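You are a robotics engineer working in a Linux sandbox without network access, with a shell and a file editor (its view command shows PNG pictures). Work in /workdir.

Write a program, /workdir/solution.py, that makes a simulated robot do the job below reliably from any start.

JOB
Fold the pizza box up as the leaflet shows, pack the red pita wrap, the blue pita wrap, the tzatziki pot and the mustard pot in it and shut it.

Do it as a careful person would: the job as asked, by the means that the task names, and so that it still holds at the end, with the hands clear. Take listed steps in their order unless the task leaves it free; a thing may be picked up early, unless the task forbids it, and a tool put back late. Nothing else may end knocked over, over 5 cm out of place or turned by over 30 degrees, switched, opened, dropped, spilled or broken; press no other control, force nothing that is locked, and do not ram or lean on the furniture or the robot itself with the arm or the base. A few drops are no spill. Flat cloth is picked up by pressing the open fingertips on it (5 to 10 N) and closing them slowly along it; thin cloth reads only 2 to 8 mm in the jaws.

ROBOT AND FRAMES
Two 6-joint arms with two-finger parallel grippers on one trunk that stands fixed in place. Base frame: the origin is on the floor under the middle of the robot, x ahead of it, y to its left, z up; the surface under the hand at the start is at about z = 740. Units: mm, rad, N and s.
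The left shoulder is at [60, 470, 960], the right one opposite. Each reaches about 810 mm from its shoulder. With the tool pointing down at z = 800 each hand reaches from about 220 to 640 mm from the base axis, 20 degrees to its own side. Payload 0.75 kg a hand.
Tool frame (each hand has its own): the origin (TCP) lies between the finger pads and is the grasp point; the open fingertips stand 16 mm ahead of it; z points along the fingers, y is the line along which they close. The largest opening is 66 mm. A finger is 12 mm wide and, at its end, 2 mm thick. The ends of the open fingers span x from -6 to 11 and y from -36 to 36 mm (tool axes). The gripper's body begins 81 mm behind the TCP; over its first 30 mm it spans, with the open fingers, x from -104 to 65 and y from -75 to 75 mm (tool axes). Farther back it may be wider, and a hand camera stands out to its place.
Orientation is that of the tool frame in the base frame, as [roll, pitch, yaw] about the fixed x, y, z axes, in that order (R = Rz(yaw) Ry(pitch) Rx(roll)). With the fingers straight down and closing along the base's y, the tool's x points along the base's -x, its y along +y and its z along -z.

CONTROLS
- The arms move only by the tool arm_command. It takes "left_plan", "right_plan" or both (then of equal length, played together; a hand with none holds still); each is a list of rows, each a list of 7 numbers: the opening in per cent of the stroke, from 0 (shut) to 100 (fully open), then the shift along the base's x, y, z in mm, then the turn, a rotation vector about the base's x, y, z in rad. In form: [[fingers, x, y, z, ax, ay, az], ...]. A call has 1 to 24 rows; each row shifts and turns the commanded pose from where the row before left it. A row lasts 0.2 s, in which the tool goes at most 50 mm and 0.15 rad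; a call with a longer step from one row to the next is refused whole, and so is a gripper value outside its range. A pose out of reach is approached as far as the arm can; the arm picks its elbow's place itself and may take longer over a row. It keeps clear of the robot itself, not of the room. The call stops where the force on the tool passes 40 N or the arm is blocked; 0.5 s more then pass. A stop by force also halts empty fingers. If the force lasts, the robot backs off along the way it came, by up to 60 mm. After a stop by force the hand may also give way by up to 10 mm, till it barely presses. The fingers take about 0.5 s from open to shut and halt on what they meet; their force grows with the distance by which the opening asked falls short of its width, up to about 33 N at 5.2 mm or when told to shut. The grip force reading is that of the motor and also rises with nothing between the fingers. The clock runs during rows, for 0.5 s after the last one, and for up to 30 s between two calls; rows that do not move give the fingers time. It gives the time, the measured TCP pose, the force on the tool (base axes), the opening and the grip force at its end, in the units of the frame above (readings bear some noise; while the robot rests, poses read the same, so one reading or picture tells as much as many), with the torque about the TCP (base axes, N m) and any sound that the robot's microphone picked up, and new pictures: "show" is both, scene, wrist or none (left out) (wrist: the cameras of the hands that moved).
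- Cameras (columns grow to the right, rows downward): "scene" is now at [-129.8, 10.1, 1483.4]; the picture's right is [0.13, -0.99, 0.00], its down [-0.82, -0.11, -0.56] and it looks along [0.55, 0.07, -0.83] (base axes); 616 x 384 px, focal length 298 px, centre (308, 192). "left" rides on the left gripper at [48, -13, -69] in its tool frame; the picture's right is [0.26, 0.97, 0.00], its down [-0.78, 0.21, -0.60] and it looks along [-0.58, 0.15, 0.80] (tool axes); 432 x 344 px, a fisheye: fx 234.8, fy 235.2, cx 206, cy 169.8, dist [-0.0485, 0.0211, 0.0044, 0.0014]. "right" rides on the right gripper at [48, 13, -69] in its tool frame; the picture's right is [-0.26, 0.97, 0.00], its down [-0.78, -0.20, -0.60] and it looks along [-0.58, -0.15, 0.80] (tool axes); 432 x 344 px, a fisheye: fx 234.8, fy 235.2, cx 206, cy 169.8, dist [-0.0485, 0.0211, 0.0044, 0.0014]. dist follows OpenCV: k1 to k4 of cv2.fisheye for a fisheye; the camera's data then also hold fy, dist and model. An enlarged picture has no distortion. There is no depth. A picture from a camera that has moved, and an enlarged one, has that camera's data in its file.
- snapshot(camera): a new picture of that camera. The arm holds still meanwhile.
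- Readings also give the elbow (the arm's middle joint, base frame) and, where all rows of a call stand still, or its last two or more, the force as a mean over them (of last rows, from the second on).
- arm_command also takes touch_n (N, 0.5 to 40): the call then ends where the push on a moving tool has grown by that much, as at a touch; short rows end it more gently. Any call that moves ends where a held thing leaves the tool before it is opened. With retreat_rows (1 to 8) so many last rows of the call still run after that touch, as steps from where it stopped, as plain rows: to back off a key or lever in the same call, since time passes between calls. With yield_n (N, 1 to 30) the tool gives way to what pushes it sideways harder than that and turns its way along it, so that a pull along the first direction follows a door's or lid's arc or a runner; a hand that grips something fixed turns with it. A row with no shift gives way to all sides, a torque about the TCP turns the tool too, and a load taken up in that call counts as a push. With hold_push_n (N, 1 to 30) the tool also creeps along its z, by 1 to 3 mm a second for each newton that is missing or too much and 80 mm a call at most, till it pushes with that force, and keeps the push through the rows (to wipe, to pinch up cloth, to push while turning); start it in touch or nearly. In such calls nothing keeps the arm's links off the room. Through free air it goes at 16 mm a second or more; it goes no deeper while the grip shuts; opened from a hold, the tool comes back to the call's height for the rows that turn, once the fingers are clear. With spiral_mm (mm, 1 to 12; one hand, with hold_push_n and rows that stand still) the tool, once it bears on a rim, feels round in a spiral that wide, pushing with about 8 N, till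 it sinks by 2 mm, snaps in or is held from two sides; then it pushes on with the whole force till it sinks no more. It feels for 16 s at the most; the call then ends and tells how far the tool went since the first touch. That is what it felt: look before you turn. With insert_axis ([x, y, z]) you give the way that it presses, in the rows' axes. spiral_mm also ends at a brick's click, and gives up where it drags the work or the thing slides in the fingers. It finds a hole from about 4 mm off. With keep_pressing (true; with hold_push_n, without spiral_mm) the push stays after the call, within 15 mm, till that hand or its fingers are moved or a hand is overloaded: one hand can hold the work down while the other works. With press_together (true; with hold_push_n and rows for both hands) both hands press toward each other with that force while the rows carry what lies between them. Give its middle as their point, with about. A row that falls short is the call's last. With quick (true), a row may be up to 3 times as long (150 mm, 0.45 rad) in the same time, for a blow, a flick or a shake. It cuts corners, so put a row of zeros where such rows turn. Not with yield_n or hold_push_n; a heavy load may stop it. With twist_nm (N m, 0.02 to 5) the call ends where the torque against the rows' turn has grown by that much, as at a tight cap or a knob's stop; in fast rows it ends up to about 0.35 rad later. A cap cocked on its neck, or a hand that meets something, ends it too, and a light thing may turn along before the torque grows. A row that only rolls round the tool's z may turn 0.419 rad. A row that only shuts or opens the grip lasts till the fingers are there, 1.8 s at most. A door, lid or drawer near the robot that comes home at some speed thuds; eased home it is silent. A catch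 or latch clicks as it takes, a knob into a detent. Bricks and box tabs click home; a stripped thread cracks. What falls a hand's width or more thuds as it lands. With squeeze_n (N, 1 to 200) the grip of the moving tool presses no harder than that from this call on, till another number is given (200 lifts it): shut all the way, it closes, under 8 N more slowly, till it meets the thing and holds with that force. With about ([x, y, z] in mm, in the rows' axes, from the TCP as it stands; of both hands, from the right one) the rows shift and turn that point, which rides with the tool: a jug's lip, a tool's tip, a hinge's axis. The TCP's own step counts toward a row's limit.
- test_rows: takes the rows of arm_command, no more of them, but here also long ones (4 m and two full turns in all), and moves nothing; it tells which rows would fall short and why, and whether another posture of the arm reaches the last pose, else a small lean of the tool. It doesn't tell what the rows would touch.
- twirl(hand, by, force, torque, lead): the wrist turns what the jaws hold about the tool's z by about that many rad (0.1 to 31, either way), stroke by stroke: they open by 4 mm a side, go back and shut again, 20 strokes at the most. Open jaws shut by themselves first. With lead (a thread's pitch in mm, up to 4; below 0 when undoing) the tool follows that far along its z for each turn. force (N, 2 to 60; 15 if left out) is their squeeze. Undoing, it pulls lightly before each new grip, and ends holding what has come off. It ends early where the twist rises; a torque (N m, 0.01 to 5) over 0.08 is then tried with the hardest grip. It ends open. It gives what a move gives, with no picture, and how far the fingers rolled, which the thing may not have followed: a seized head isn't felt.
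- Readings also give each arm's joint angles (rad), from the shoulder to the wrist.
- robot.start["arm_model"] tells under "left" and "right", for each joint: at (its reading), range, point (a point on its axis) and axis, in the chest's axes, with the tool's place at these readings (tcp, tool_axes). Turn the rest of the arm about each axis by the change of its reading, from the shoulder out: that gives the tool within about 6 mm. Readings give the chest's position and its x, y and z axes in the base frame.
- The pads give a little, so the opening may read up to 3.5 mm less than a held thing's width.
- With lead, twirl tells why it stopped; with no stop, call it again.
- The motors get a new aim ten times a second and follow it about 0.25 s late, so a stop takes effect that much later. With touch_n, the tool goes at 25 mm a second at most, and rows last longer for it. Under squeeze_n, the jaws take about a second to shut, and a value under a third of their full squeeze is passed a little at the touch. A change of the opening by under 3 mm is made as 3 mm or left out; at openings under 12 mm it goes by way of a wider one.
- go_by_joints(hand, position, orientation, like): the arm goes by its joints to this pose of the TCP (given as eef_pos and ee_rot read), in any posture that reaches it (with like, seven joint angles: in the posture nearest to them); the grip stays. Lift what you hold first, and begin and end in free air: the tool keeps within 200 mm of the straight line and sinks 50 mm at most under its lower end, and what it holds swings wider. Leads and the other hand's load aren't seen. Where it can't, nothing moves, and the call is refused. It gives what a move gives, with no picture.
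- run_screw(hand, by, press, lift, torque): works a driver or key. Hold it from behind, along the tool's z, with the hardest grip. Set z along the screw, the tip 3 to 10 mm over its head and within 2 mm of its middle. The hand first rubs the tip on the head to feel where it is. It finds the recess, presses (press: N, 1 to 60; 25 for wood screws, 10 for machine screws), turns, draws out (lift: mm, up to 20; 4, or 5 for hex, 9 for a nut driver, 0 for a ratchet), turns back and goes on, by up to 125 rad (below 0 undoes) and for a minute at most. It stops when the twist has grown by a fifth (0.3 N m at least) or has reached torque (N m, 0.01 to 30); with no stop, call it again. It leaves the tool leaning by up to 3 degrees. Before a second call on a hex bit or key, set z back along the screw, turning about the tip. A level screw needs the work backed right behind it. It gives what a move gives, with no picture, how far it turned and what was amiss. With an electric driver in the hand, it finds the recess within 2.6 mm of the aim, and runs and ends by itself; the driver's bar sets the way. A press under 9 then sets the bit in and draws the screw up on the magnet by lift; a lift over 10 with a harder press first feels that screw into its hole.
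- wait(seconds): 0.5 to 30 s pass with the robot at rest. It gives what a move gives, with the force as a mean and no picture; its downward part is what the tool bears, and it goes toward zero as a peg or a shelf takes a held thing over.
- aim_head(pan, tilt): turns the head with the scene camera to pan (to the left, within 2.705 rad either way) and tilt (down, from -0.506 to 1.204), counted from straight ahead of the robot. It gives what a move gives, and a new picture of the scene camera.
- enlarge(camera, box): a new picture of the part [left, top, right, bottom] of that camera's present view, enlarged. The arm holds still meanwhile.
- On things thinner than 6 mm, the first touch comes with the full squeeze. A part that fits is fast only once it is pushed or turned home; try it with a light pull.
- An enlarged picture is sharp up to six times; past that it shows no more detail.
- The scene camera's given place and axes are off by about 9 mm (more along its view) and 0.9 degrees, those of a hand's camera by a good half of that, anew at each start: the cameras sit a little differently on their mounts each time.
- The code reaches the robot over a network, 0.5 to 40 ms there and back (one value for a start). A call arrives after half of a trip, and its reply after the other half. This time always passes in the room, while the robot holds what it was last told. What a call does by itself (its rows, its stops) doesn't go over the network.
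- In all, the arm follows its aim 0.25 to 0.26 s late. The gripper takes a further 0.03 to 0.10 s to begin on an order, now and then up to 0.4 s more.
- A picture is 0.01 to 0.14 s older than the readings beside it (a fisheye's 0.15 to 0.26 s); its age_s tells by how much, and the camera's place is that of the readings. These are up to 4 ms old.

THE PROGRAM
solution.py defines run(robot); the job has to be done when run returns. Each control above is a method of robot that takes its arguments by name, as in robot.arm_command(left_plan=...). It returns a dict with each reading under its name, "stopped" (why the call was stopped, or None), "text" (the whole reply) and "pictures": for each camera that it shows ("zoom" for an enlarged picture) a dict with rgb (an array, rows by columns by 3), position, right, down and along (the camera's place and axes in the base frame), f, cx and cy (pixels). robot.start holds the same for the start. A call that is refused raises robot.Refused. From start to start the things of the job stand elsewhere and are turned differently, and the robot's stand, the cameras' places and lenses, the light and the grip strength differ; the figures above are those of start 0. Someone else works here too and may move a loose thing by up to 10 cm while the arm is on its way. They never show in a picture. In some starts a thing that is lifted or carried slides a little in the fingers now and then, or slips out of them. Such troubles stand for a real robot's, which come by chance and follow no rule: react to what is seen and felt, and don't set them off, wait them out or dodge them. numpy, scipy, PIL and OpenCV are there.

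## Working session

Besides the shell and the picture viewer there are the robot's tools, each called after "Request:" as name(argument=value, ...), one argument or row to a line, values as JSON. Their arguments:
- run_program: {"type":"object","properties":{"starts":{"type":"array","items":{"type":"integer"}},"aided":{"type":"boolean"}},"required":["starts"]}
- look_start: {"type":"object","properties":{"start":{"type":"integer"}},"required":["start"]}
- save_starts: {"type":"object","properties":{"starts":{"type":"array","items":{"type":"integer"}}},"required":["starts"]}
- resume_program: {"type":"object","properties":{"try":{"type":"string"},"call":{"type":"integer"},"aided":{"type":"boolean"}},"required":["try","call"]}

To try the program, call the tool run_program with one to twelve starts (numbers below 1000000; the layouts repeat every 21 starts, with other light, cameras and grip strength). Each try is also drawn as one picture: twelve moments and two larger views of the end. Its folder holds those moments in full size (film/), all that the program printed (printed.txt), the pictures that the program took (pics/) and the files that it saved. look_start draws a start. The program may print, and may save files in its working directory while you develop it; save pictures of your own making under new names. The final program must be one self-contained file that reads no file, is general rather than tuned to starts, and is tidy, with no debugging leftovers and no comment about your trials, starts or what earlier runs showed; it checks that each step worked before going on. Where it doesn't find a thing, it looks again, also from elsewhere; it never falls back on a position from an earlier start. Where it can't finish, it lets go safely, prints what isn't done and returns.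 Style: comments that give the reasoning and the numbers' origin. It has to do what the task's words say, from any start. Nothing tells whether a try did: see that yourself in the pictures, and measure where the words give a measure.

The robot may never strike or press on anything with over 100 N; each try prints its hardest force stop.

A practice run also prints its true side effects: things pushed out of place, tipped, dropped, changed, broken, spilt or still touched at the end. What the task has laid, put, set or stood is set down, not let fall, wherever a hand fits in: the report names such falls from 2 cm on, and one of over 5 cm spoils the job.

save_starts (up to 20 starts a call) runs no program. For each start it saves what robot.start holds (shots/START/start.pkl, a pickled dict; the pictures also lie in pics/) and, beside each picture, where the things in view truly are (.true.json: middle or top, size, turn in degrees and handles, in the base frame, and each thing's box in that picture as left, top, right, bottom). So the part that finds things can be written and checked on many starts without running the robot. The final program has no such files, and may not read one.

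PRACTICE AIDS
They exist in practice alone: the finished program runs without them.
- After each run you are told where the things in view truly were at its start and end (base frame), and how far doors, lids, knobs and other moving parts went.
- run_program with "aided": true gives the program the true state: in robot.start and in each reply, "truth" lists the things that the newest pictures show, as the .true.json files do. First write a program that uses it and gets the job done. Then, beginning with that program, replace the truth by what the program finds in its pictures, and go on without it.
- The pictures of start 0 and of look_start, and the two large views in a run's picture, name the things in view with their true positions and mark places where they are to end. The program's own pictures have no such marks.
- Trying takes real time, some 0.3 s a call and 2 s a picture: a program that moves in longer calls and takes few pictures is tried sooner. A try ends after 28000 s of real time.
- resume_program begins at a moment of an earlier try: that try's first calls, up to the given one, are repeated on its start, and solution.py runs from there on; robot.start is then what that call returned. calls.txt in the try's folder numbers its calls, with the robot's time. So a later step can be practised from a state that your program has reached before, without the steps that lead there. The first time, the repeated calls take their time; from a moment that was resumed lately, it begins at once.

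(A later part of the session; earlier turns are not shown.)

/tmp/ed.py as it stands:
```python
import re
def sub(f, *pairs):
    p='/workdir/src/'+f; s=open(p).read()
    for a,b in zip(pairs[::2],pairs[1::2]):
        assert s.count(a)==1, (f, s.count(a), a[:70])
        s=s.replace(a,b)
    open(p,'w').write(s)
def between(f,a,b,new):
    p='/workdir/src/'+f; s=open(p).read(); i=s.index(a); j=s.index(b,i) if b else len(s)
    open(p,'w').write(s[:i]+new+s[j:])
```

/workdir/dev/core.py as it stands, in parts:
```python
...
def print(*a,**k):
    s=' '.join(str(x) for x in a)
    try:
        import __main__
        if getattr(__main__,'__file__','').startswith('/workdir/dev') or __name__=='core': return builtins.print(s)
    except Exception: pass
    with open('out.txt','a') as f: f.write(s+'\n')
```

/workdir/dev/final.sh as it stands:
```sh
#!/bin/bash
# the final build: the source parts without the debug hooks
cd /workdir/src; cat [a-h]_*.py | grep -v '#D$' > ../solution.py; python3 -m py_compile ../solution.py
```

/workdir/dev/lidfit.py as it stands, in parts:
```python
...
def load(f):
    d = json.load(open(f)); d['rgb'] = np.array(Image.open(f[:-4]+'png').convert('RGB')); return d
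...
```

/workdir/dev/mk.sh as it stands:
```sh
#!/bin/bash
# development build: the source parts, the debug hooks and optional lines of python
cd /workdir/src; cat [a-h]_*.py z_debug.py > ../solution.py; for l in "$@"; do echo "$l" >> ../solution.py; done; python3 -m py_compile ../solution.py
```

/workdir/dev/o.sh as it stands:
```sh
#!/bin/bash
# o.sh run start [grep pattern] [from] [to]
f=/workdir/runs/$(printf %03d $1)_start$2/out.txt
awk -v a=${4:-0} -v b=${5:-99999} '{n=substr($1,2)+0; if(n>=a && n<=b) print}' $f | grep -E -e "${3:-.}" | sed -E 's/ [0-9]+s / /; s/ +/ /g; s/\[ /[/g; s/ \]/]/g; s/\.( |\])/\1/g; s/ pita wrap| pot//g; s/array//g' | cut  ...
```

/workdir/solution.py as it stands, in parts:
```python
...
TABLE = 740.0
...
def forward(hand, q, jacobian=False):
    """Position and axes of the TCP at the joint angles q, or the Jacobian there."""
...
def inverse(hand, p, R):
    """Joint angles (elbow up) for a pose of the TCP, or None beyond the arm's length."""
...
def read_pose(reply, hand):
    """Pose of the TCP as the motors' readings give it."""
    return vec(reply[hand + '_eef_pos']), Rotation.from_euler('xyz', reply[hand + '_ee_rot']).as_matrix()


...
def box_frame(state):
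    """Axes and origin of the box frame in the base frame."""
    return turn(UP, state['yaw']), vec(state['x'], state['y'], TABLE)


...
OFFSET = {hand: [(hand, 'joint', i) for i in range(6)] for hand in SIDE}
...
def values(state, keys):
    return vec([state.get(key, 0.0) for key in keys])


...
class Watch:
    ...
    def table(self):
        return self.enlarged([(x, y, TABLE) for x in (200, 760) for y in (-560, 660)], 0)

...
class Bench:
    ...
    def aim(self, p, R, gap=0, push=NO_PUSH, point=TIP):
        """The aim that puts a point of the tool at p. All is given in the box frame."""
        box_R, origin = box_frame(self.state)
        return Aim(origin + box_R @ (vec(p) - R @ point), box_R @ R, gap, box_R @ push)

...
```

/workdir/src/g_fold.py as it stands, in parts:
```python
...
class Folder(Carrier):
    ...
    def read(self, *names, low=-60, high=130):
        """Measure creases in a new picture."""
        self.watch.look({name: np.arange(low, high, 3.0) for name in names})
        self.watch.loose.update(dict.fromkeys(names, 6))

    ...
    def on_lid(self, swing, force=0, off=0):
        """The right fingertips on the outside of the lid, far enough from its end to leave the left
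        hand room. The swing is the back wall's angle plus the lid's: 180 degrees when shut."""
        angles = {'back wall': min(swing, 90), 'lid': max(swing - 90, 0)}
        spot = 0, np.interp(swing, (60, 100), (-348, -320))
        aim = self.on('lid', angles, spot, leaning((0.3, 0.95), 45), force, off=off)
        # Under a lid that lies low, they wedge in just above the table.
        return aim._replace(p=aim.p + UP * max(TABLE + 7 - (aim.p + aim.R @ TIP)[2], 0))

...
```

Request:
run_program(
  starts=[116,121,106,108,114,119],
  aided=true,
)

```text
start 116: the program ran to its end; ended at 1488 s after 872 calls; force stops 0; side effects: none; picture: runs/095_start116/film.png
truly, at the start (base frame, mm): pizza box middle [415.0, 114.0, 741.0], turned 170.0 degrees; red pita wrap middle [405.0, 453.0, 757.0], turned 175.0 degrees; pizza box inside top [414.0, 112.0, 743.0], turned 170.0 degrees; blue pita wrap middle [395.0, -460.0, 757.0], turned 44.0 degrees; tzatziki pot middle [618.0, 305.0, 756.0], turned -23.0 degrees; mustard pot middle [651.0, -441.0, 756.0], turned 7.0 degrees; pizza box lid middle [371.0, -139.0, 741.0], turned to 0.0 degrees (shut 90.0, open 0.0); pizza box right lid wing middle [256.0, -123.0, 741.0], turned to 0.0 degrees (shut 90.0, open 0.0); pizza box back wall middle [393.0, -15.0, 741.0], turned to -0.0 degrees (shut 90.0, open 0.0); pizza box lid flap middle [351.0, -259.0, 741.0], turned to 0.0 degrees (shut 90.0, open 0.0); pizza box right back ear middle [268.0, 7.0, 741.0], turned to 0.0 degrees (shut 90.0, open 0.0); pizza box left lid wing middle [485.0, -162.0, 741.0], turned to 0.0 degrees (shut 90.0, open 0.0); pizza box left back ear middle [517.0, -36.0, 741.0], turned to 0.0 degrees (shut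 90.0, open 0.0); pizza box right side middle [290.0, 135.0, 741.0], turned to 0.0 degrees (shut 90.0, open 0.0); pizza box right front ear middle [313.0, 266.0, 741.0], turned to -0.0 degrees (shut 90.0, open 0.0); pizza box front wall middle [437.0, 244.0, 741.0], turned to -0.0 degrees (shut 90.0, open 0.0)
truly, at the end (base frame, mm): pizza box middle [422.0, 91.0, 741.0], turned 180.0 degrees; red pita wrap middle [475.0, 84.0, 760.0], turned 1.0 degrees; blue pita wrap middle [370.0, 88.0, 760.0], turned 0.0 degrees; tzatziki pot middle [422.0, 128.0, 759.0], turned -79.0 degrees; mustard pot middle [427.0, 36.0, 759.0], turned 32.0 degrees; pizza box wall top middle [422.0, 194.0, 791.0], turned to 88.2 degrees (shut 90.0, open 0.0); pizza box front wall middle [422.0, 198.0, 766.0], turned to 89.4 degrees (shut 90.0, open 0.0); pizza box inner wall middle [422.0, 191.0, 767.0], turned to 90.9 degrees (shut 90.0, open 0.0); pizza box lid flap middle [422.0, 186.0, 764.0], turned to 85.5 degrees (shut 90.0, open 0.0); battery charger middle [370.0, 880.0, 839.0], turned -180.0 degrees; pizza box right side middle [320.0, 91.0, 766.0], turned to 89.7 degrees (shut 90.0, open 0.0)
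truly, parts that move: pizza box lid turns from 90 (shut) to 0 (open) degrees: 0 at the start, -1.8 to 94.3 on the way, 94.3 at the end; pizza box right lid wing turns from 90 (shut) to 0 (open) degrees: 0 at the start, 0 to 172 on the way, 102.1 at the end; pizza box back wall turns from 90 (shut) to 0 (open) degrees: -0 at the start, -0.1 to 91.4 on the way, 87.6 at the end; pizza box lid flap turns from 90 (shut) to 0 (open) degrees: 0 at the start, 0 to 121.1 on the way, 85.5 at the end; pizza box right back ear turns from 90 (shut) to 0 (open) degrees: 0 at the start, -74.1 to 147.3 on the way, 89.4 at the end; pizza box left lid wing turns from 90 (shut) to 0 (open) degrees: 0 at the start, 0 to 171.3 on the way, 101.4 at the end; pizza box left back ear turns from 90 (shut) to 0 (open) degrees: 0 at the start, -78.9 to 150 on the way, 89.4 at the end; pizza box right side turns from 90 (shut) to 0 (open) degrees: 0 at the start, 0 to 159.5 on the way, 89.7 at the end
roll the front wall over and lock it: the tabs do not catch

start 121: the program ran to its end; ended at 1731 s after 1013 calls; force stops 0; side effects: none; picture: runs/095_start121/film.png
truly, at the start (base frame, mm): pizza box middle [381.0, 103.0, 741.0], turned -164.0 degrees; red pita wrap middle [288.0, 561.0, 757.0], turned -142.0 degrees; pizza box inside top [381.0, 101.0, 743.0], turned -164.0 degrees; blue pita wrap middle [472.0, -403.0, 757.0], turned 158.0 degrees; tzatziki pot middle [270.0, 373.0, 756.0], turned -76.0 degrees; mustard pot middle [293.0, -365.0, 756.0], turned -3.0 degrees; pizza box wall top middle [337.0, 256.0, 741.0], turned to 0.0 degrees (shut 90.0, open 0.0); pizza box inner wall middle [329.0, 282.0, 741.0], turned to 0.0 degrees (shut 90.0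, open 0.0); pizza box front wall middle [344.0, 229.0, 741.0], turned to -0.0 degrees (shut 90.0, open 0.0); pizza box left front ear middle [465.0, 265.0, 741.0], turned to -0.0 degrees (shut 90.0, open 0.0); pizza box right back ear middle [296.0, -58.0, 741.0], turned to 0.0 degrees (shut 90.0, open 0.0); pizza box right lid wing middle [342.0, -180.0, 741.0], turned to 0.0 degrees (shut 90.0, open 0.0); pizza box back wall middle [418.0, -23.0, 741.0], turned to -0.0 degrees (shut 90.0, open 0.0); pizza box right front ear middle [223.0, 195.0, 741.0], turned to -0.0 degrees (shut 90.0, open 0.0); pizza box lid middle [453.0, -144.0, 741.0], turned to 0.0 degrees (shut 90.0, open 0.0); pizza box left side middle [502.0, 138.0, 741.0], turned to 0.0 degrees (shut 90.0, open 0.0)
truly, at the end (base frame, mm): pizza box middle [414.0, 82.0, 741.0], turned -179.0 degrees; red pita wrap middle [468.0, 85.0, 760.0], turned -179.0 degrees; blue pita wrap middle [361.0, 78.0, 760.0], turned 1.0 degrees; tzatziki pot middle [416.0, 124.0, 759.0], turned -120.0 degrees; mustard pot middle [419.0, 31.0, 759.0], turned -146.0 degrees; light bulb middle [150.0, 720.0, 1060.0], turned 90.0 degrees; pizza box wall top middle [412.0, 186.0, 791.0], turned to 87.4 degrees (shut 90.0, open 0.0); pizza box front wall middle [412.0, 189.0, 766.0], turned to 89.4 degrees (shut 90.0, open 0.0); pizza box inner wall middle [412.0, 182.0, 767.0], turned to 91.8 degrees (shut 90.0, open 0.0); pizza box lid flap middle [412.0, 177.0, 764.0], turned to 85.9 degrees (shut 90.0, open 0.0)
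truly, parts that move: pizza box wall top turns from 90 (shut) to 0 (open) degrees: 0 at the start, -0.4 to 97.2 on the way, 87.4 at the end; pizza box inner wall turns from 90 (shut) to 0 (open) degrees: 0 at the start, -0.1 to 109.6 on the way, 91.8 at the end; pizza box front wall turns from 90 (shut) to 0 (open) degrees: -0 at the start, -0.2 to 90.6 on the way, 89.4 at the end; pizza box left front ear turns from 90 (shut) to 0 (open) degrees: -0 at the start, -78.9 to 135.1 on the way, 89.6 at the end; pizza box right back ear turns from 90 (shut) to 0 (open) degrees: 0 at the start, -72.4 to 143.2 on the way, 89.9 at the end; pizza box right lid wing turns from 90 (shut) to 0 (open) degrees: 0 at the start, 0 to 172 on the way, 102.1 at the end; pizza box back wall turns from 90 (shut) to 0 (open) degrees: -0 at the start, -0.1 to 91.5 on the way, 87.9 at the end; pizza box right front ear turns from 90 (shut) to 0 (open) degrees: -0 at the start, -72.4 to 125.9 on the way, 89.6 at the end
make room: the mustard pot is not under the hand
lift the far side: the far side stands at only 6 degrees
roll the front wall over and lock it: the tabs do not catch

start 106: the program ran to its end; ended at 1444 s after 843 calls; force stops 1, the hardest at 40 N; side effects: none; picture: runs/095_start106/film.png
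truly, at the start (base frame, mm): pizza box middle [468.0, 98.0, 741.0], turned 149.0 degrees; red pita wrap middle [672.0, 244.0, 757.0], turned 9.0 degrees; pizza box inside top [467.0, 96.0, 743.0], turned 149.0 degrees; blue pita wrap middle [317.0, -441.0, 757.0], turned 15.0 degrees; tzatziki pot middle [515.0, 508.0, 756.0], turned 150.0 degrees; mustard pot middle [538.0, -319.0, 756.0], turned -138.0 degrees; pizza box lid middle [334.0, -122.0, 741.0], turned to 0.0 degrees (shut 90.0, open 0.0); pizza box back wall middle [400.0, -14.0, 741.0], turned to -0.0 degrees (shut 90.0, open 0.0); pizza box right side middle [360.0, 163.0, 741.0], turned to 0.0 degrees (shut 90.0, open 0.0); pizza box right lid wing middle [233.0, -65.0, 741.0], turned to 0.0 degrees (shut 90.0, open 0.0); pizza box right front ear middle [428.0, 276.0, 741.0], turned to -0.0 degrees (shut 90.0, open 0.0); pizza box right back ear middle [292.0, 51.0, 741.0], turned to 0.0 degrees (shut 90.0, open 0.0); pizza box left lid wing middle [432.0, -185.0, 741.0], turned to 0.0 degrees (shut 90.0, open 0.0); pizza box left back ear middle [508.0, -79.0, 741.0], turned to 0.0 degrees (shut 90.0, open 0.0); pizza box lid flap middle [271.0, -226.0, 741.0], turned to 0.0 degrees (shut 90.0, open 0.0); pizza box front wall middle [536.0, 210.0, 741.0], turned to -0.0 degrees (shut 90.0, open 0.0)
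truly, at the end (base frame, mm): pizza box middle [408.0, 82.0, 741.0], turned 179.0 degrees; red pita wrap middle [460.0, 79.0, 760.0], turned -2.0 degrees; blue pita wrap middle [358.0, 80.0, 760.0], turned -1.0 degrees; tzatziki pot middle [409.0, 122.0, 759.0], turned 83.0 degrees; mustard pot middle [411.0, 31.0, 759.0], turned 146.0 degrees; light bulb middle [200.0, 670.0, 1060.0], turned 90.0 degrees; pizza box wall top middle [410.0, 186.0, 791.0], turned to 88.0 degrees (shut 90.0, open 0.0); pizza box front wall middle [410.0, 189.0, 766.0], turned to 89.4 degrees (shut 90.0, open 0.0); pizza box inner wall middle [410.0, 182.0, 767.0], turned to 91.1 degrees (shut 90.0, open 0.0); pizza box lid flap middle [409.0, 177.0, 764.0], turned to 85.5 degrees (shut 90.0, open 0.0)
truly, parts that move: pizza box lid turns from 90 (shut) to 0 (open) degrees: 0 at the start, -1.8 to 94.3 on the way, 94.3 at the end; pizza box back wall turns from 90 (shut) to 0 (open) degrees: -0 at the start, -0.5 to 91.6 on the way, 87.6 at the end; pizza box right side turns from 90 (shut) to 0 (open) degrees: 0 at the start, 0 to 158.8 on the way, 89.6 at the end; pizza box right lid wing turns from 90 (shut) to 0 (open) degrees: 0 at the start, 0 to 172 on the way, 102 at the end; pizza box right front ear turns from 90 (shut) to 0 (open) degrees: -0 at the start, -72.1 to 132.8 on the way, 89.6 at the end; pizza box right back ear turns from 90 (shut) to 0 (open) degrees: 0 at the start, -72 to 145.7 on the way, 89.4 at the end; pizza box left lid wing turns from 90 (shut) to 0 (open) degrees: 0 at the start, 0 to 168.7 on the way, 100 at the end; pizza box left back ear turns from 90 (shut) to 0 (open) degrees: 0 at the start, -78.9 to 149.8 on the way, 89.4 at the end
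lift the far side: stopped in row 4 (left hand): the force on the tool passed its limit at 40 N (the readings are from after the stop); the commanded pose is now the measured one

start 108: the program ran to its end; ended at 1355 s after 799 calls; force stops 0; side effects: none; picture: runs/095_start108/film.png
truly, at the start (base frame, mm): pizza box middle [416.0, 186.0, 741.0], turned -169.0 degrees; red pita wrap middle [646.0, 366.0, 757.0], turned 71.0 degrees; pizza box inside top [417.0, 185.0, 743.0], turned -169.0 degrees; blue pita wrap middle [510.0, -303.0, 757.0], turned -10.0 degrees; tzatziki pot middle [302.0, 506.0, 756.0], turned -15.0 degrees; mustard pot middle [314.0, -262.0, 756.0], turned -121.0 degrees; pizza box right side middle [293.0, 161.0, 741.0], turned to 0.0 degrees (shut 90.0, open 0.0); pizza box front wall middle [391.0, 315.0, 741.0], turned to -0.0 degrees (shut 90.0, open 0.0); pizza box right front ear middle [267.0, 291.0, 741.0], turned to -0.0 degrees (shut 90.0, open 0.0); pizza box wall top middle [385.0, 342.0, 741.0], turned to 0.0 degrees (shut 90.0, open 0.0); pizza box inner wall middle [380.0, 369.0, 741.0], turned to 0.0 degrees (shut 90.0, open 0.0); pizza box right back ear middle [318.0, 33.0, 741.0], turned to 0.0 degrees (shut 90.0, open 0.0); pizza box left side middle [540.0, 211.0, 741.0], turned to 0.0 degrees (shut 90.0, open 0.0); pizza box right lid wing middle [353.0, -92.0, 741.0], turned to 0.0 degrees (shut 90.0, open 0.0); pizza box left front ear middle [514.0, 341.0, 741.0], turned to -0.0 degrees (shut 90.0, open 0.0); pizza box back wall middle [442.0, 57.0, 741.0], turned to -0.0 degrees (shut 90.0, open 0.0)
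truly, at the end (base frame, mm): pizza box middle [409.0, 97.0, 741.0], turned -180.0 degrees; red pita wrap middle [464.0, 98.0, 760.0], turned 0.0 degrees; blue pita wrap middle [356.0, 97.0, 760.0], turned -179.0 degrees; tzatziki pot middle [412.0, 137.0, 759.0], turned -103.0 degrees; mustard pot middle [413.0, 45.0, 759.0], turned 125.0 degrees; pizza box wall top middle [408.0, 201.0, 791.0], turned to 86.8 degrees (shut 90.0, open 0.0); pizza box front wall middle [408.0, 204.0, 766.0], turned to 89.4 degrees (shut 90.0, open 0.0); pizza box inner wall middle [408.0, 197.0, 767.0], turned to 92.3 degrees (shut 90.0, open 0.0); pizza box lid flap middle [408.0, 193.0, 764.0], turned to 85.5 degrees (shut 90.0, open 0.0); pizza box right side middle [307.0, 97.0, 766.0], turned to 89.8 degrees (shut 90.0, open 0.0); pizza box lid middle [409.0, 90.0, 787.0], turned to 94.3 degrees (shut 90.0, open 0.0); pizza box right lid wing middle [316.0, 92.0, 768.0], turned to 102.0 degrees (shut 90.0, open 0.0)
truly, parts that move: pizza box right side turns from 90 (shut) to 0 (open) degrees: 0 at the start, 0 to 159.4 on the way, 89.8 at the end; pizza box front wall turns from 90 (shut) to 0 (open) degrees: -0 at the start, -0.2 to 90.6 on the way, 89.4 at the end; pizza box right front ear turns from 90 (shut) to 0 (open) degrees: -0 at the start, -74.3 to 123.4 on the way, 89.6 at the end; pizza box wall top turns from 90 (shut) to 0 (open) degrees: 0 at the start, -0.1 to 97.5 on the way, 86.8 at the end; pizza box inner wall turns from 90 (shut) to 0 (open) degrees: 0 at the start, -0.2 to 109.8 on the way, 92.3 at the end; pizza box right back ear turns from 90 (shut) to 0 (open) degrees: 0 at the start, -74.2 to 150.8 on the way, 89.4 at the end; pizza box left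 side turns from 90 (shut) to 0 (open) degrees: 0 at the start, 0 to 161.3 on the way, 89.9 at the end; pizza box right lid wing turns from 90 (shut) to 0 (open) degrees: 0 at the start, 0 to 172 on the way, 102 at the end
pack the red pita wrap: the red pita wrap is not under the hand

start 114: the program ran to its end; ended at 1684 s after 1013 calls; force stops 8, the hardest at 45 N; side effects: none; picture: runs/095_start114/film.png
truly, at the start (base frame, mm): pizza box middle [440.0, 49.0, 741.0], turned -178.0 degrees; red pita wrap middle [567.0, 480.0, 757.0], turned 115.0 degrees; pizza box inside top [440.0, 47.0, 743.0], turned -178.0 degrees; blue pita wrap middle [454.0, -490.0, 757.0], turned 80.0 degrees; tzatziki pot middle [402.0, 416.0, 756.0], turned -63.0 degrees; mustard pot middle [281.0, -305.0, 756.0], turned -124.0 degrees; pizza box right front ear middle [309.0, 176.0, 741.0], turned to -0.0 degrees (shut 90.0, open 0.0); pizza box right side middle [314.0, 44.0, 741.0], turned to 0.0 degrees (shut 90.0, open 0.0); pizza box front wall middle [435.0, 180.0, 741.0], turned to -0.0 degrees (shut 90.0, open 0.0); pizza box wall top middle [434.0, 208.0, 741.0], turned to 0.0 degrees (shut 90.0, open 0.0); pizza box inner wall middle [432.0, 235.0, 741.0], turned to 0.0 degrees (shut 90.0, open 0.0); pizza box right back ear middle [320.0, -87.0, 741.0], turned to 0.0 degrees (shut 90.0, open 0.0); pizza box right lid wing middle [335.0, -216.0, 741.0], turned to 0.0 degrees (shut 90.0, open 0.0); pizza box back wall middle [446.0, -82.0, 741.0], turned to -0.0 degrees (shut 90.0, open 0.0); pizza box left front ear middle [561.0, 187.0, 741.0], turned to -0.0 degrees (shut 90.0, open 0.0); pizza box lid middle [451.0, -208.0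, 741.0], turned to 0.0 degrees (shut 90.0, open 0.0)
truly, at the end (base frame, mm): pizza box middle [401.0, 84.0, 741.0], turned 179.0 degrees; red pita wrap middle [457.0, 84.0, 760.0], turned -180.0 degrees; pizza box inside top [401.0, 82.0, 743.0], turned 179.0 degrees; blue pita wrap middle [349.0, 86.0, 760.0], turned -1.0 degrees; tzatziki pot middle [406.0, 124.0, 759.0], turned -175.0 degrees; mustard pot middle [403.0, 35.0, 759.0], turned 121.0 degrees; light bulb middle [200.0, 670.0, 1060.0], turned 90.0 degrees; pizza box lid flap middle [397.0, -280.0, 761.0], turned to 75.5 degrees (shut 90.0, open 0.0); light bulb middle [120.0, 670.0, 1060.0], turned 90.0 degrees; pizza box wall top middle [402.0, 187.0, 791.0], turned to 83.5 degrees (shut 90.0, open 0.0); pizza box front wall middle [402.0, 191.0, 766.0], turned to 89.4 degrees (shut 90.0, open 0.0); pizza box right lid wing middle [306.0, -176.0, 761.0], turned to 102.5 degrees (shut 90.0, open 0.0); pizza box inner wall middle [402.0, 184.0, 767.0], turned to 95.6 degrees (shut 90.0, open 0.0); pizza box lid middle [398.0, -173.0, 742.0], turned to -2.0 degrees (shut 90.0, open 0.0); pizza box left lid wing middle [491.0, -178.0, 761.0], turned to 102.4 degrees (shut 90.0, open 0.0); pizza box right side middle [300.0, 85.0, 766.0], turned to 89.7 degrees (shut 90.0, open 0.0)
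truly, parts that move: pizza box right front ear turns from 90 (shut) to 0 (open) degrees: -0 at the start, -75.6 to 129.7 on the way, 89.6 at the end; pizza box right side turns from 90 (shut) to 0 (open) degrees: 0 at the start, 0 to 159.9 on the way, 89.7 at the end; pizza box front wall turns from 90 (shut) to 0 (open) degrees: -0 at the start, -0.2 to 90.8 on the way, 89.4 at the end; pizza box wall top turns from 90 (shut) to 0 (open) degrees: 0 at the start, -0.9 to 97.4 on the way, 83.5 at the end; pizza box inner wall turns from 90 (shut) to 0 (open) degrees: 0 at the start, 0 to 109.8 on the way, 95.6 at the end; pizza box right back ear turns from 90 (shut) to 0 (open) degrees: 0 at the start, -75.6 to 146.9 on the way, 85.9 at the end; pizza box right lid wing turns from 90 (shut) to 0 (open) degrees: 0 at the start, 0 to 172 on the way, 102.5 at the end; pizza box back wall turns from 90 (shut) to 0 (open) degrees: -0 at the start, -0 to 91.3 on the way, 1.6 at the end
roll the front wall over and lock it: the tabs do not catch
pack the blue pita wrap: the blue pita wrap is not under the hand
shut the lid: stopped in row 3 (right hand): the force on the tool passed its limit at 40 N (the readings are from after the stop); the commanded pose is now the measured one
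shut the lid: stopped in row 3 (right hand): the force on the tool passed its limit at 41 N (the readings are from after the stop); the commanded pose is now the measured one
shut the lid: stopped in row 3 (right hand): the force on the tool passed its limit at 45 N (the readings are from after the stop); the commanded pose is now the measured one
shut the lid: stopped in row 3 (right hand): the force on the tool passed its limit at 40 N (the readings are from after the stop); the commanded pose is now the measured one
shut the lid: stopped in row 3 (right hand): the force on the tool passed its limit at 43 N (the readings are from after the stop); the commanded pose is now the measured one
shut the lid: stopped in row 3 (right hand): the force on the tool passed its limit at 43 N (the readings are from after the stop); the commanded pose is now the measured one
shut the lid: stopped in row 3 (right hand): the force on the tool passed its limit at 42 N (the readings are from after the stop); the commanded pose is now the measured one
shut the lid: stopped in row 3 (right hand): the force on the tool passed its limit at 40 N (the readings are from after the stop); the commanded pose is now the measured one
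Not done: shut the lid

start 119: the program ran to its end; ended at 1620 s after 969 calls; force stops 1, the hardest at 43 N; side effects: none; picture: runs/095_start119/film.png
truly, at the start (base frame, mm): pizza box middle [428.0, 116.0, 741.0], turned 158.0 degrees; red pita wrap middle [392.0, 493.0, 757.0], turned -121.0 degrees; pizza box inside top [428.0, 114.0, 743.0], turned 158.0 degrees; blue pita wrap middle [531.0, -413.0, 757.0], turned -7.0 degrees; tzatziki pot middle [326.0, 352.0, 756.0], turned 31.0 degrees; mustard pot middle [417.0, -347.0, 756.0], turned 177.0 degrees; pizza box right side middle [311.0, 162.0, 741.0], turned to 0.0 degrees (shut 90.0, open 0.0); pizza box right front ear middle [360.0, 285.0, 741.0], turned to -0.0 degrees (shut 90.0, open 0.0); pizza box front wall middle [476.0, 238.0, 741.0], turned to -0.0 degrees (shut 90.0, open 0.0); pizza box wall top middle [487.0, 264.0, 741.0], turned to -0.0 degrees (shut 90.0, open 0.0); pizza box inner wall middle [497.0, 289.0, 741.0], turned to 0.0 degrees (shut 90.0, open 0.0); pizza box right back ear middle [263.0, 41.0, 741.0], turned to 0.0 degrees (shut 90.0, open 0.0); pizza box right lid wing middle [224.0, -84.0, 741.0], turned to 0.0 degrees (shut 90.0, open 0.0); pizza box lid middle [333.0, -123.0, 741.0], turned to 0.0 degrees (shut 90.0, open 0.0); pizza box back wall middle [380.0, -6.0, 741.0], turned to -0.0 degrees (shut 90.0, open 0.0); pizza box left side middle [545.0, 69.0, 741.0], turned to 0.0 degrees (shut 90.0, open 0.0)
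truly, at the end (base frame, mm): pizza box middle [404.0, 88.0, 741.0], turned -179.0 degrees; red pita wrap middle [459.0, 86.0, 760.0], turned 1.0 degrees; blue pita wrap middle [351.0, 85.0, 760.0], turned -1.0 degrees; tzatziki pot middle [410.0, 127.0, 759.0], turned 125.0 degrees; light bulb middle [200.0, 670.0, 1060.0], turned 90.0 degrees; light bulb middle [120.0, 670.0, 1060.0], turned 90.0 degrees; pizza box wall top middle [403.0, 192.0, 791.0], turned to 88.0 degrees (shut 90.0, open 0.0); pizza box front wall middle [403.0, 195.0, 766.0], turned to 89.4 degrees (shut 90.0, open 0.0); pizza box inner wall middle [403.0, 188.0, 767.0], turned to 91.1 degrees (shut 90.0, open 0.0); pizza box lid flap middle [403.0, 183.0, 764.0], turned to 85.5 degrees (shut 90.0, open 0.0); pizza box right side middle [302.0, 87.0, 766.0], turned to 89.6 degrees (shut 90.0, open 0.0); pizza box lid middle [404.0, 81.0, 787.0], turned to 94.3 degrees (shut 90.0, open 0.0); battery charger middle [370.0, 880.0, 839.0], turned -180.0 degrees
truly, parts that move: pizza box right side turns from 90 (shut) to 0 (open) degrees: 0 at the start, 0 to 159.7 on the way, 89.6 at the end; pizza box right front ear turns from 90 (shut) to 0 (open) degrees: -0 at the start, -74.9 to 130.4 on the way, 89.6 at the end; pizza box front wall turns from 90 (shut) to 0 (open) degrees: -0 at the start, -0.2 to 90.6 on the way, 89.4 at the end; pizza box wall top turns from 90 (shut) to 0 (open) degrees: -0 at the start, -0.7 to 97.3 on the way, 88 at the end; pizza box inner wall turns from 90 (shut) to 0 (open) degrees: 0 at the start, -0.1 to 109.8 on the way, 91.1 at the end; pizza box right back ear turns from 90 (shut) to 0 (open) degrees: 0 at the start, -74.9 to 146 on the way, 89.4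 at the end; pizza box right lid wing turns from 90 (shut) to 0 (open) degrees: 0 at the start, 0 to 172 on the way, 102 at the end; pizza box lid turns from 90 (shut) to 0 (open) degrees: 0 at the start, -2.9 to 94.3 on the way, 94.3 at the end
roll the front wall over and lock it: the tabs have not both clicked
lift the near wing: stopped in row 2 (right hand): the force on the tool passed its limit at 43 N (the readings are from after the stop); the commanded pose is now the measured one
```

```bash
cd /workdir; for s in 116 121 106 108 114 119; do echo "-- $s"; bash dev/o.sh 95 $s 'INJECT|rubbed|press |HEARD|SETBACK|lid 120|END' | sed -E 's/[NF]+(side|ear)=[-0-9]+ ?//g; s/[NF][FB]ear=[-0-9]+ ?//g; s/(Lflap|[NF]wing|Fwall)=[-0-9]+ ?//g' | cut -c1-110 | head -16; done
```

```text
-- 116
#478 INJECT 0 1
#489 SETBACK roll the front wall over and lock it the tabs do not catch
#509 INJECT 0 2
#513 HEARD click, click
#518 rubbed 10 8.7 [1.6 102.4 3] [5.9 -5.7 12] Iwall=101 Wtop=80 
#531 press [0.5 100.8 51.9] Iwall=90 Wtop=90 
#832 INJECT flat lid=-0
#849 lid 120 [-2.6 1.6 -3] Iwall=91 Wtop=89 lid=28 
#872 END Iwall=91 Wtop=88 
-- 121
#145 SETBACK make room the mustard is not under the hand
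#326 SETBACK lift the far side the far side stands at only 6 degrees
#573 INJECT 0 1
#584 SETBACK roll the front wall over and lock it the tabs do not catch
#604 INJECT 0 2
#612 HEARD click, click
#613 rubbed 10 8.6 [6.1 103.1 8.2] [2.9 -2.3 17.6] Iwall=100 Wtop=80 
#626 press [-0.2 101 50.9] Iwall=90 Wtop=90 
#973 INJECT flat lid=-0
#990 lid 120 [-0.2 1.4 -1.5] Iwall=92 Wtop=88 lid=28 
#1013 END Iwall=92 Wtop=87 
-- 106
#220 SETBACK lift the far side stopped in row 4 (left hand): the force on the tool passed its limit at 40 N (t
#462 INJECT 1 1
#470 HEARD click, click
#471 rubbed 3 8.5 [-1.1 103.9 11.1] [-6.9 0.9 25.9] Iwall=100 Wtop=80 
#484 press [0.3 102.1 50.7] Iwall=89 Wtop=90 
#820 lid 120 [-0.5 0.5 1] Iwall=91 Wtop=89 lid=30 
#843 END Iwall=91 Wtop=88 
-- 108
#432 INJECT 1 1
#440 HEARD click, click
#441 rubbed 3 8.8 [-1.8 102.2 7.5] [-0.3 -2.3 18.9] Iwall=100 Wtop=80 
#454 press [0.1 100.3 52] Iwall=91 Wtop=88 
#639 SETBACK pack the red the red is not under the hand
#776 lid 120 [-1.9 0.5 0.7] Iwall=93 Wtop=88 lid=30 
#799 END Iwall=92 Wtop=87 lid=94
-- 114
#506 INJECT 0 1
#517 SETBACK roll the front wall over and lock it the tabs do not catch
#537 INJECT 0 2
#545 HEARD click, click
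#546 rubbed 10 9.0 [1.6 103.1 7.2] [1.4 -5 14.3] Iwall=100 Wtop=81 
#559 press [0.7 101.6 52.4] Iwall=90 Wtop=90 
#785 SETBACK pack the blue the blue is not under the hand
#884 INJECT flat lid=-0
#897 SETBACK shut the lid stopped in row 3 (right hand): the force on the tool passed its limit at 40 N (the r
#913 SETBACK shut the lid stopped in row 3 (right hand): the force on the tool passed its limit at 41 N (the r
#929 SETBACK shut the lid stopped in row 3 (right hand): the force on the tool passed its limit at 45 N (the r
#945 SETBACK shut the lid stopped in row 3 (right hand): the force on the tool passed its limit at 40 N (the r
#961 SETBACK shut the lid stopped in row 3 (right hand): the force on the tool passed its limit at 43 N (the r
#977 SETBACK shut the lid stopped in row 3 (right hand): the force on the tool passed its limit at 43 N (the r
#993 SETBACK shut the lid stopped in row 3 (right hand): the force on the tool passed its limit at 42 N (the r
#1009 SETBACK shut the lid stopped in row 3 (right hand): the force on the tool passed its limit at 40 N (the 
-- 119
#528 INJECT 2 1
#536 HEARD click, click
#537 rubbed 10 8.8 [2.2 104.6 5.3] [3.7 -4 12.3] Iwall=100 Wtop=80 
#542 rubbed 14 8.7 [3 104.4 8.1] [3.3 -3.3 14.9] Iwall=100 Wtop=81 
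#547 rubbed 18 8.7 [3.6 104.7 9.9] [1.1 -2.2 20.4] Iwall=99 Wtop=81 
#560 press [0 102.8 52.1] Iwall=89 Wtop=90 
#562 SETBACK roll the front wall over and lock it the tabs have not both clicked
#576 INJECT 2 2
#585 rubbed 10 8.8 [-1.3 102.7 3.7] [4.9 -3.1 10.6] Iwall=92 Wtop=88 
#590 rubbed 14 8.7 [-0.9 102.5 7.8] [2.5 -3.3 15.2] Iwall=93 Wtop=88 
#595 rubbed 18 8.7 [-0.9 102.2 9.4] [0.6 -3.1 20.1] Iwall=95 Wtop=85 
#608 press [0.2 101.1 51.9] Iwall=89 Wtop=90 
#727 SETBACK lift the near wing stopped in row 2 (right hand): the force on the tool passed its limit at 43 N 
#929 INJECT flat lid=-2
#946 lid 120 [-2.5 2.9 1.3] Iwall=91 Wtop=89 lid=28 
#969 END Iwall=91 Wtop=88 lid=94 
```

```bash
cd /workdir; sed -i "s/rng = np.random.default_rng(int(seed)); W = {}/rng = np.random.default_rng(int(seed)); W = {'c': 99}/" dev/sweep.py; bash dev/mk.sh; cp solution.py /tmp/new.py; (python dev/sweep.py /tmp/new.py 1 > /tmp/s1 2>&1 & python dev/sweep.py /tmp/old.py 1 > /tmp/s2 2>&1; wait); cat /tmp/s1 /tmp/s2 | tail -40; cp dev/final_093.py solution.py
```

```text
    wrist red pita wrap right (-30, 15) 62.283264577616194
    wrist red pita wrap right (-30, 15) 59.63003264334799
    wrist red pita wrap right (-30, 20) 26.32153382280211
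    wrist red pita wrap right (-35, 15) 9.473329207980697
    wrist red pita wrap right (-30, 15) 56.82811479144556
    wrist red pita wrap right (-30, 10) 71.85997668733307
    wrist red pita wrap right (-30, 15) 53.02053594238015
    wrist red pita wrap right (-30, 15) 59.11567701182014
    wrist red pita wrap right (-30, 10) 68.13224511616477
    wrist red pita wrap right (-30, 10) 77.70485864484584
    wrist red pita wrap right (-30, 20) -21.582813197923826
    wrist red pita wrap right (-30, 15) 65.69126172249543
    wrist red pita wrap right (-30, 10) 53.285081450245485
    wrist blue pita wrap right (20, 0) 99.76298392917454
    wrist red pita wrap right (-30, 20) 25.178469592221262
    wrist red pita wrap right (-30, 15) 44.49959005723804
    wrist blue pita wrap right (20, 0) 149.31885279509967
    wrist red pita wrap right (-30, 15) -11.118939191667351
    wrist blue pita wrap right (20, 0) 148.4563934020323
blue [ 416. -436.   80.] 14 
    wrist blue pita wrap right (-30, -15) -0.5473040580798738
    wrist blue pita wrap right (20, 0) 135.30256132872393
    wrist red pita wrap right (-30, 20) 26.14516586820173
/tmp/new.py min [14. 18. 18. 18. 20. 20.]
red  [ 374. -444.  163.] 15 
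blue [ 610. -418.  155.] 11 
blue [ 416. -436.   80.] 0 
blue [ 305. -437.   93.] 11 
/tmp/old.py min [ 0. 11. 11. 15. 15. 16.]
```

```bash
cd /workdir; grep -v wrist /tmp/s1; for s in 116 121 119 114; do bash dev/o.sh 95 $s 'look!.*Bwall' | tail -n +2 | head -1 | cut -c1-120; done; bash dev/final.sh; wc -l solution.py; awk 'length>120' solution.py | wc -l; grep -c '#D' solution.py; python -c "import solution"; sed -n '/def cross/,/paths = {}/p; /def pinch_front/,/def regain_front/p; /def lock_front/,/def on_front/p' solution.py; grep -n -B4 '^RUBS' solution.py; cp solution.py dev/final_096.py
```

```text
blue [ 416. -436.   80.] 14 
/tmp/new.py min [14. 18. 18. 18. 20. 20.]
#833 look! [414.7 87.6 -0.7] q=0.89 [-3.3 -1.4 -0.7] Bwall=-0 lid=1/-0
#974 look! [414 84.6 0.2] q=0.79 [4 3.6 -0.8] Bwall=-2 lid=3/-0
#930 look! [412.2 87.2 0.2] q=0.81 [11.2 0.2 -0.8] Bwall=-1 lid=2/-2
#733 look! [413 82.2 -1.7] q=0.44 Bwall=25
2027 solution.py
0
0
    def cross(self, goals, height, obstacles=NOTHING):
        """Rise to the height over the table and go straight to above the goals, over the obstacles'
        points. The hand turns as its joints allow, not the shortest way."""
        def raised(p, R):
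            # Each corner of the hand clears by 25 mm whatever lies within 65 mm of it: the waypoints are
            # 35 mm apart, and the arm cuts corners. A wrap hangs 21 mm low and sticks out 65 mm more.
            corners, radii = np.vstack([HAND_CORNERS @ R.T, -21 * UP]), [65] * len(HAND_CORNERS) + [130]
            near = norm((obstacles - p)[:, None, :2] - corners[:, :2], axis=2) < radii
            needed = (obstacles[:, 2:] - corners[:, 2] + 25)[near]
            return vec(*p[:2], needed.max(initial=max(p[2], TABLE + height)))

        paths = {}
    def pinch_front(self, *ways):
        """Pinch the rolled front wall shut, in one way after the other, and get its tabs into their slots."""
        def astride(gap, z, asked=None, force=0):
            return self.aim((0, 109 - gap / 2, z), tool((0, 1)), gap if asked is None else asked, -UP * force)

        arms = self.arms
        for way in ways:
            arms.go('left', *(astride(gap, z) for gap, z in way[:3]), step=4)
            arms.go('left', *(astride(gap, z) for gap, z in way[3:]), *[astride(9, 11, 0)] * 4)
            if arms.gap('left') < 13:
                break
        self.expect({'wall top': 50, 'inner wall': 60})
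        arms.wait(2)
        # In a new, light grip the pads slide down the wall and draw the tabs in. Pads that slide too
        # easily for that need a firmer one.
        for squeeze in RUBS:
            arms.go('left', *[Aim(gap=15, push=NO_PUSH)] * 3, astride(9, 19, 15), step=3)
            arms.go('left', *[astride(9, 19, 0)] * 6, squeeze_n=squeeze)
            arms.go('left', astride(9, 3.2, 0, 14), *[astride(9, 3.2, 0, 18)] * 3, step=2)
            if arms.clicks >= 2:
                break
        arms.go('left', *[astride(9, 8, 46)] * 4, squeeze_n=200)
        arms.lift('left', 70)
        if not self.front_holds():
            raise Setback('the tabs do not catch')

    def regain_front(self):
    def lock_front(self):
        """Roll the front wall over, from wherever an earlier attempt has left it, and press it down,
        so that its two tabs are right home in the floor."""
        def on_top(z, force=0):
            return self.aim((0, 101, z), tool((1, 0)), 0, -UP * force)

        arms = self.arms
        if self.angle('wall top') <= 30:
            self.roll_front()
        elif not self.front_holds():
            self.read('wall top', low=0, high=80)
            self.roll_front()
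        elif arms.clicks < 2:
            # The tabs have stuck on the floor, short of their slots.
            self.hold((0, -30), flipped=True)
            self.reach(left=lambda: self.on_wall(30, 36))
            arms.go('left', self.on_wall(30), step=6)
            self.pinch_front(BY_FACE)
        self.reach(left=lambda: on_top(62))
        arms.go('left', on_top(53), on_top(52, 14), *[on_top(51, 24)] * 3, step=3)
        arms.lift('left', 40)
        arms.park('left')
        if arms.clicks < 2:
            raise Setback('the tabs have not both clicked')

    def on_front(self, tipped, force=0, off=0):
1430-# Openings and heights of the fingertips that pinch the rolled front wall shut. A push on the inner
1431-# wall's edge lifts its tabs over the floor, but would unbend a wall top that has hardly set.
1432-BY_EDGE = (34, 18), (39, 11), (39, 8), (35, 8), (31, 8), (27, 8), (23, 8), (19, 9), (15, 10)
1433-BY_FACE = (28, 21), (25, 19), (22, 17), (19, 15), (16, 14), (13, 12)
1434:RUBS = 10, 14, 18     # squeezes with which it is then rubbed down
```

```bash
cd /workdir; python - <<'E'
import pickle, numpy as np
np.set_printoptions(precision=1, suppress=True, linewidth=200)
import solution as S
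for s,a in ((114,884),(116,832),(119,929),(121,973)):
    L=pickle.load(open(f'runs/095_start{s}/log.pkl','rb'))
    print(s, {k: round(float(L[a+9]['state'][k]),1) for k in ('back wall','lid','lid flap')})
    for k in range(a+9,a+16):
        e=L[k]
        if 'right_plan' in e['kw'] and 'right_eef_pos' in e['r']:
            st=e['state']; p,R=S.read_pose(e['r'],'right'); p,R=S.forward('right',S.inverse('right',p,R)+S.values(st,S.OFFSET['right'])); BR,o=S.box_frame(st)
            ap,aR=e['aim']['right'][:2]
            print('  ',k+1,len(e['kw']['right_plan']),'tip',(p+R@S.TIP-o)@BR,'aim',(ap+aR@S.TIP-o)@BR,np.array(e['r']['right_wrist_force']),bool(e['r']['stopped']))
E
```

```text
114 {'back wall': -0.3, 'lid': 1.1, 'lid flap': 72.6}
   894 21 tip [  -1.4 -390.    82.1] aim [   0.  -388.9   83.6] [-0.2 -0.7  1.3] False
   895 5 tip [  -1.2 -389.1   20.3] aim [   0.  -388.9   22. ] [-2.2 -0.3  2.3] False
   896 4 tip [   1.  -388.4    9.2] aim [   0.  -388.9    7. ] [-6.2 -4.6  9.7] False
   897 5 tip [   3.1 -386.3    9.3] aim [   0.  -348.9    7. ] [ 1.2 -0.4 -0.9] True
   899 8 tip [ -11.  -434.7   57.9] aim [ -12.8 -433.6   58.4] [ 3.4  0.4 -4. ] False
   900 21 tip [ -61.6 -557.2  195.2] aim [ -63.5 -555.   194. ] [ 4.8 -0.7 -0.7] False
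116 {'back wall': 0.9, 'lid': -0.6, 'lid flap': 68.3}
   842 21 tip [  -0.4 -389.4   82.7] aim [   0.  -388.7   83.6] [ 0.6 -0.8  1.6] False
   843 5 tip [   0.3 -388.2   20.4] aim [   0.  -388.7   22. ] [-3.3 -1.   2.7] False
   844 4 tip [  -1.6 -388.9    6. ] aim [   0.  -388.7    7. ] [-3.   0.   2.8] False
   845 5 tip [   4.7 -358.7    6. ] aim [   0.  -348.7    7. ] [ -2.9 -10.8   2.7] False
   846 24 tip [   6.6 -285.   177.1] aim [  0.  -27.1 194.7] [ 0.3 -3.7  1.2] False
   847 24 tip [  1.7 -98.7 220. ] aim [  0.  -27.1 194.7] [-3.7 -4.3 -0.9] False
   848 12 tip [  2.8 -28.9 197.7] aim [  0.  -27.1 194.7] [-4.  -5.8 -0.2] False
119 {'back wall': -0.8, 'lid': 1.5, 'lid flap': 72.0}
   939 21 tip [  -0.3 -388.2   82.3] aim [   0.  -388.9   83.6] [ 0.3 -0.2  2.3] False
   940 5 tip [  -2.1 -387.9   19.9] aim [   0.  -388.9   22. ] [-3.9 -0.9  2.6] False
   941 4 tip [   0.8 -388.    10.1] aim [   0.  -388.9    7. ] [-2.9 -0.5  3.2] False
   942 5 tip [   1.3 -361.9    6.1] aim [   0.  -348.9    7. ] [-13.5 -18.5  19.7] False
   943 24 tip [   1.3 -282.1  170.1] aim [  0.  -27.1 194.7] [ 0.3 -1.6 -2.7] False
   944 24 tip [  1.5 -99.2 216.4] aim [  0.  -27.1 194.7] [-4.  -5.3 -0.3] False
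   945 12 tip [  2.6 -30.  193.4] aim [  0.  -27.1 194.7] [-4.5 -6.8  0.6] False
121 {'back wall': -1.6, 'lid': 2.7, 'lid flap': 70.6}
   983 21 tip [  -0.9 -389.4   82.3] aim [  -0.  -389.1   83.6] [ 0.4 -0.7  2.3] False
   984 5 tip [  -0.4 -389.9   20.1] aim [  -0.  -389.1   22. ] [-3.2 -0.6  3.1] False
   985 4 tip [   0.2 -388.4    7.9] aim [  -0.  -389.1    7. ] [-4.3  0.   3.3] False
   986 5 tip [   2.9 -361.     6.4] aim [   0.  -349.1    7. ] [-10.7 -18.9  19.4] False
   987 24 tip [   0.3 -280.6  172.5] aim [  0.  -27.1 194.7] [ 1.  -0.4 -1.9] False
   988 24 tip [ -0.3 -97.9 219.6] aim [  0.  -27.1 194.7] [-5.2 -5.2 -0.7] False
   989 12 tip [  0.3 -28.5 196.2] aim [  0.  -27.1 194.7] [-4.3 -6.1  0.5] False
```

```bash
cd /workdir; python - <<'E'
exec(open('/workdir/dev/ed.py').read())
sub('g_fold.py', "        # Under a lid that lies low, they wedge in just above the table.\n", "        # At a lid that lies low, they wedge in under the flap. On the table they would dig in.\n",
    "max(TABLE + 7 - (aim.p", "max(TABLE + 11 - (aim.p")
E
bash dev/final.sh; python -c "import solution"; awk 'length>120' solution.py | wc -l; cp solution.py dev/final_096.py
```

```text
0
```

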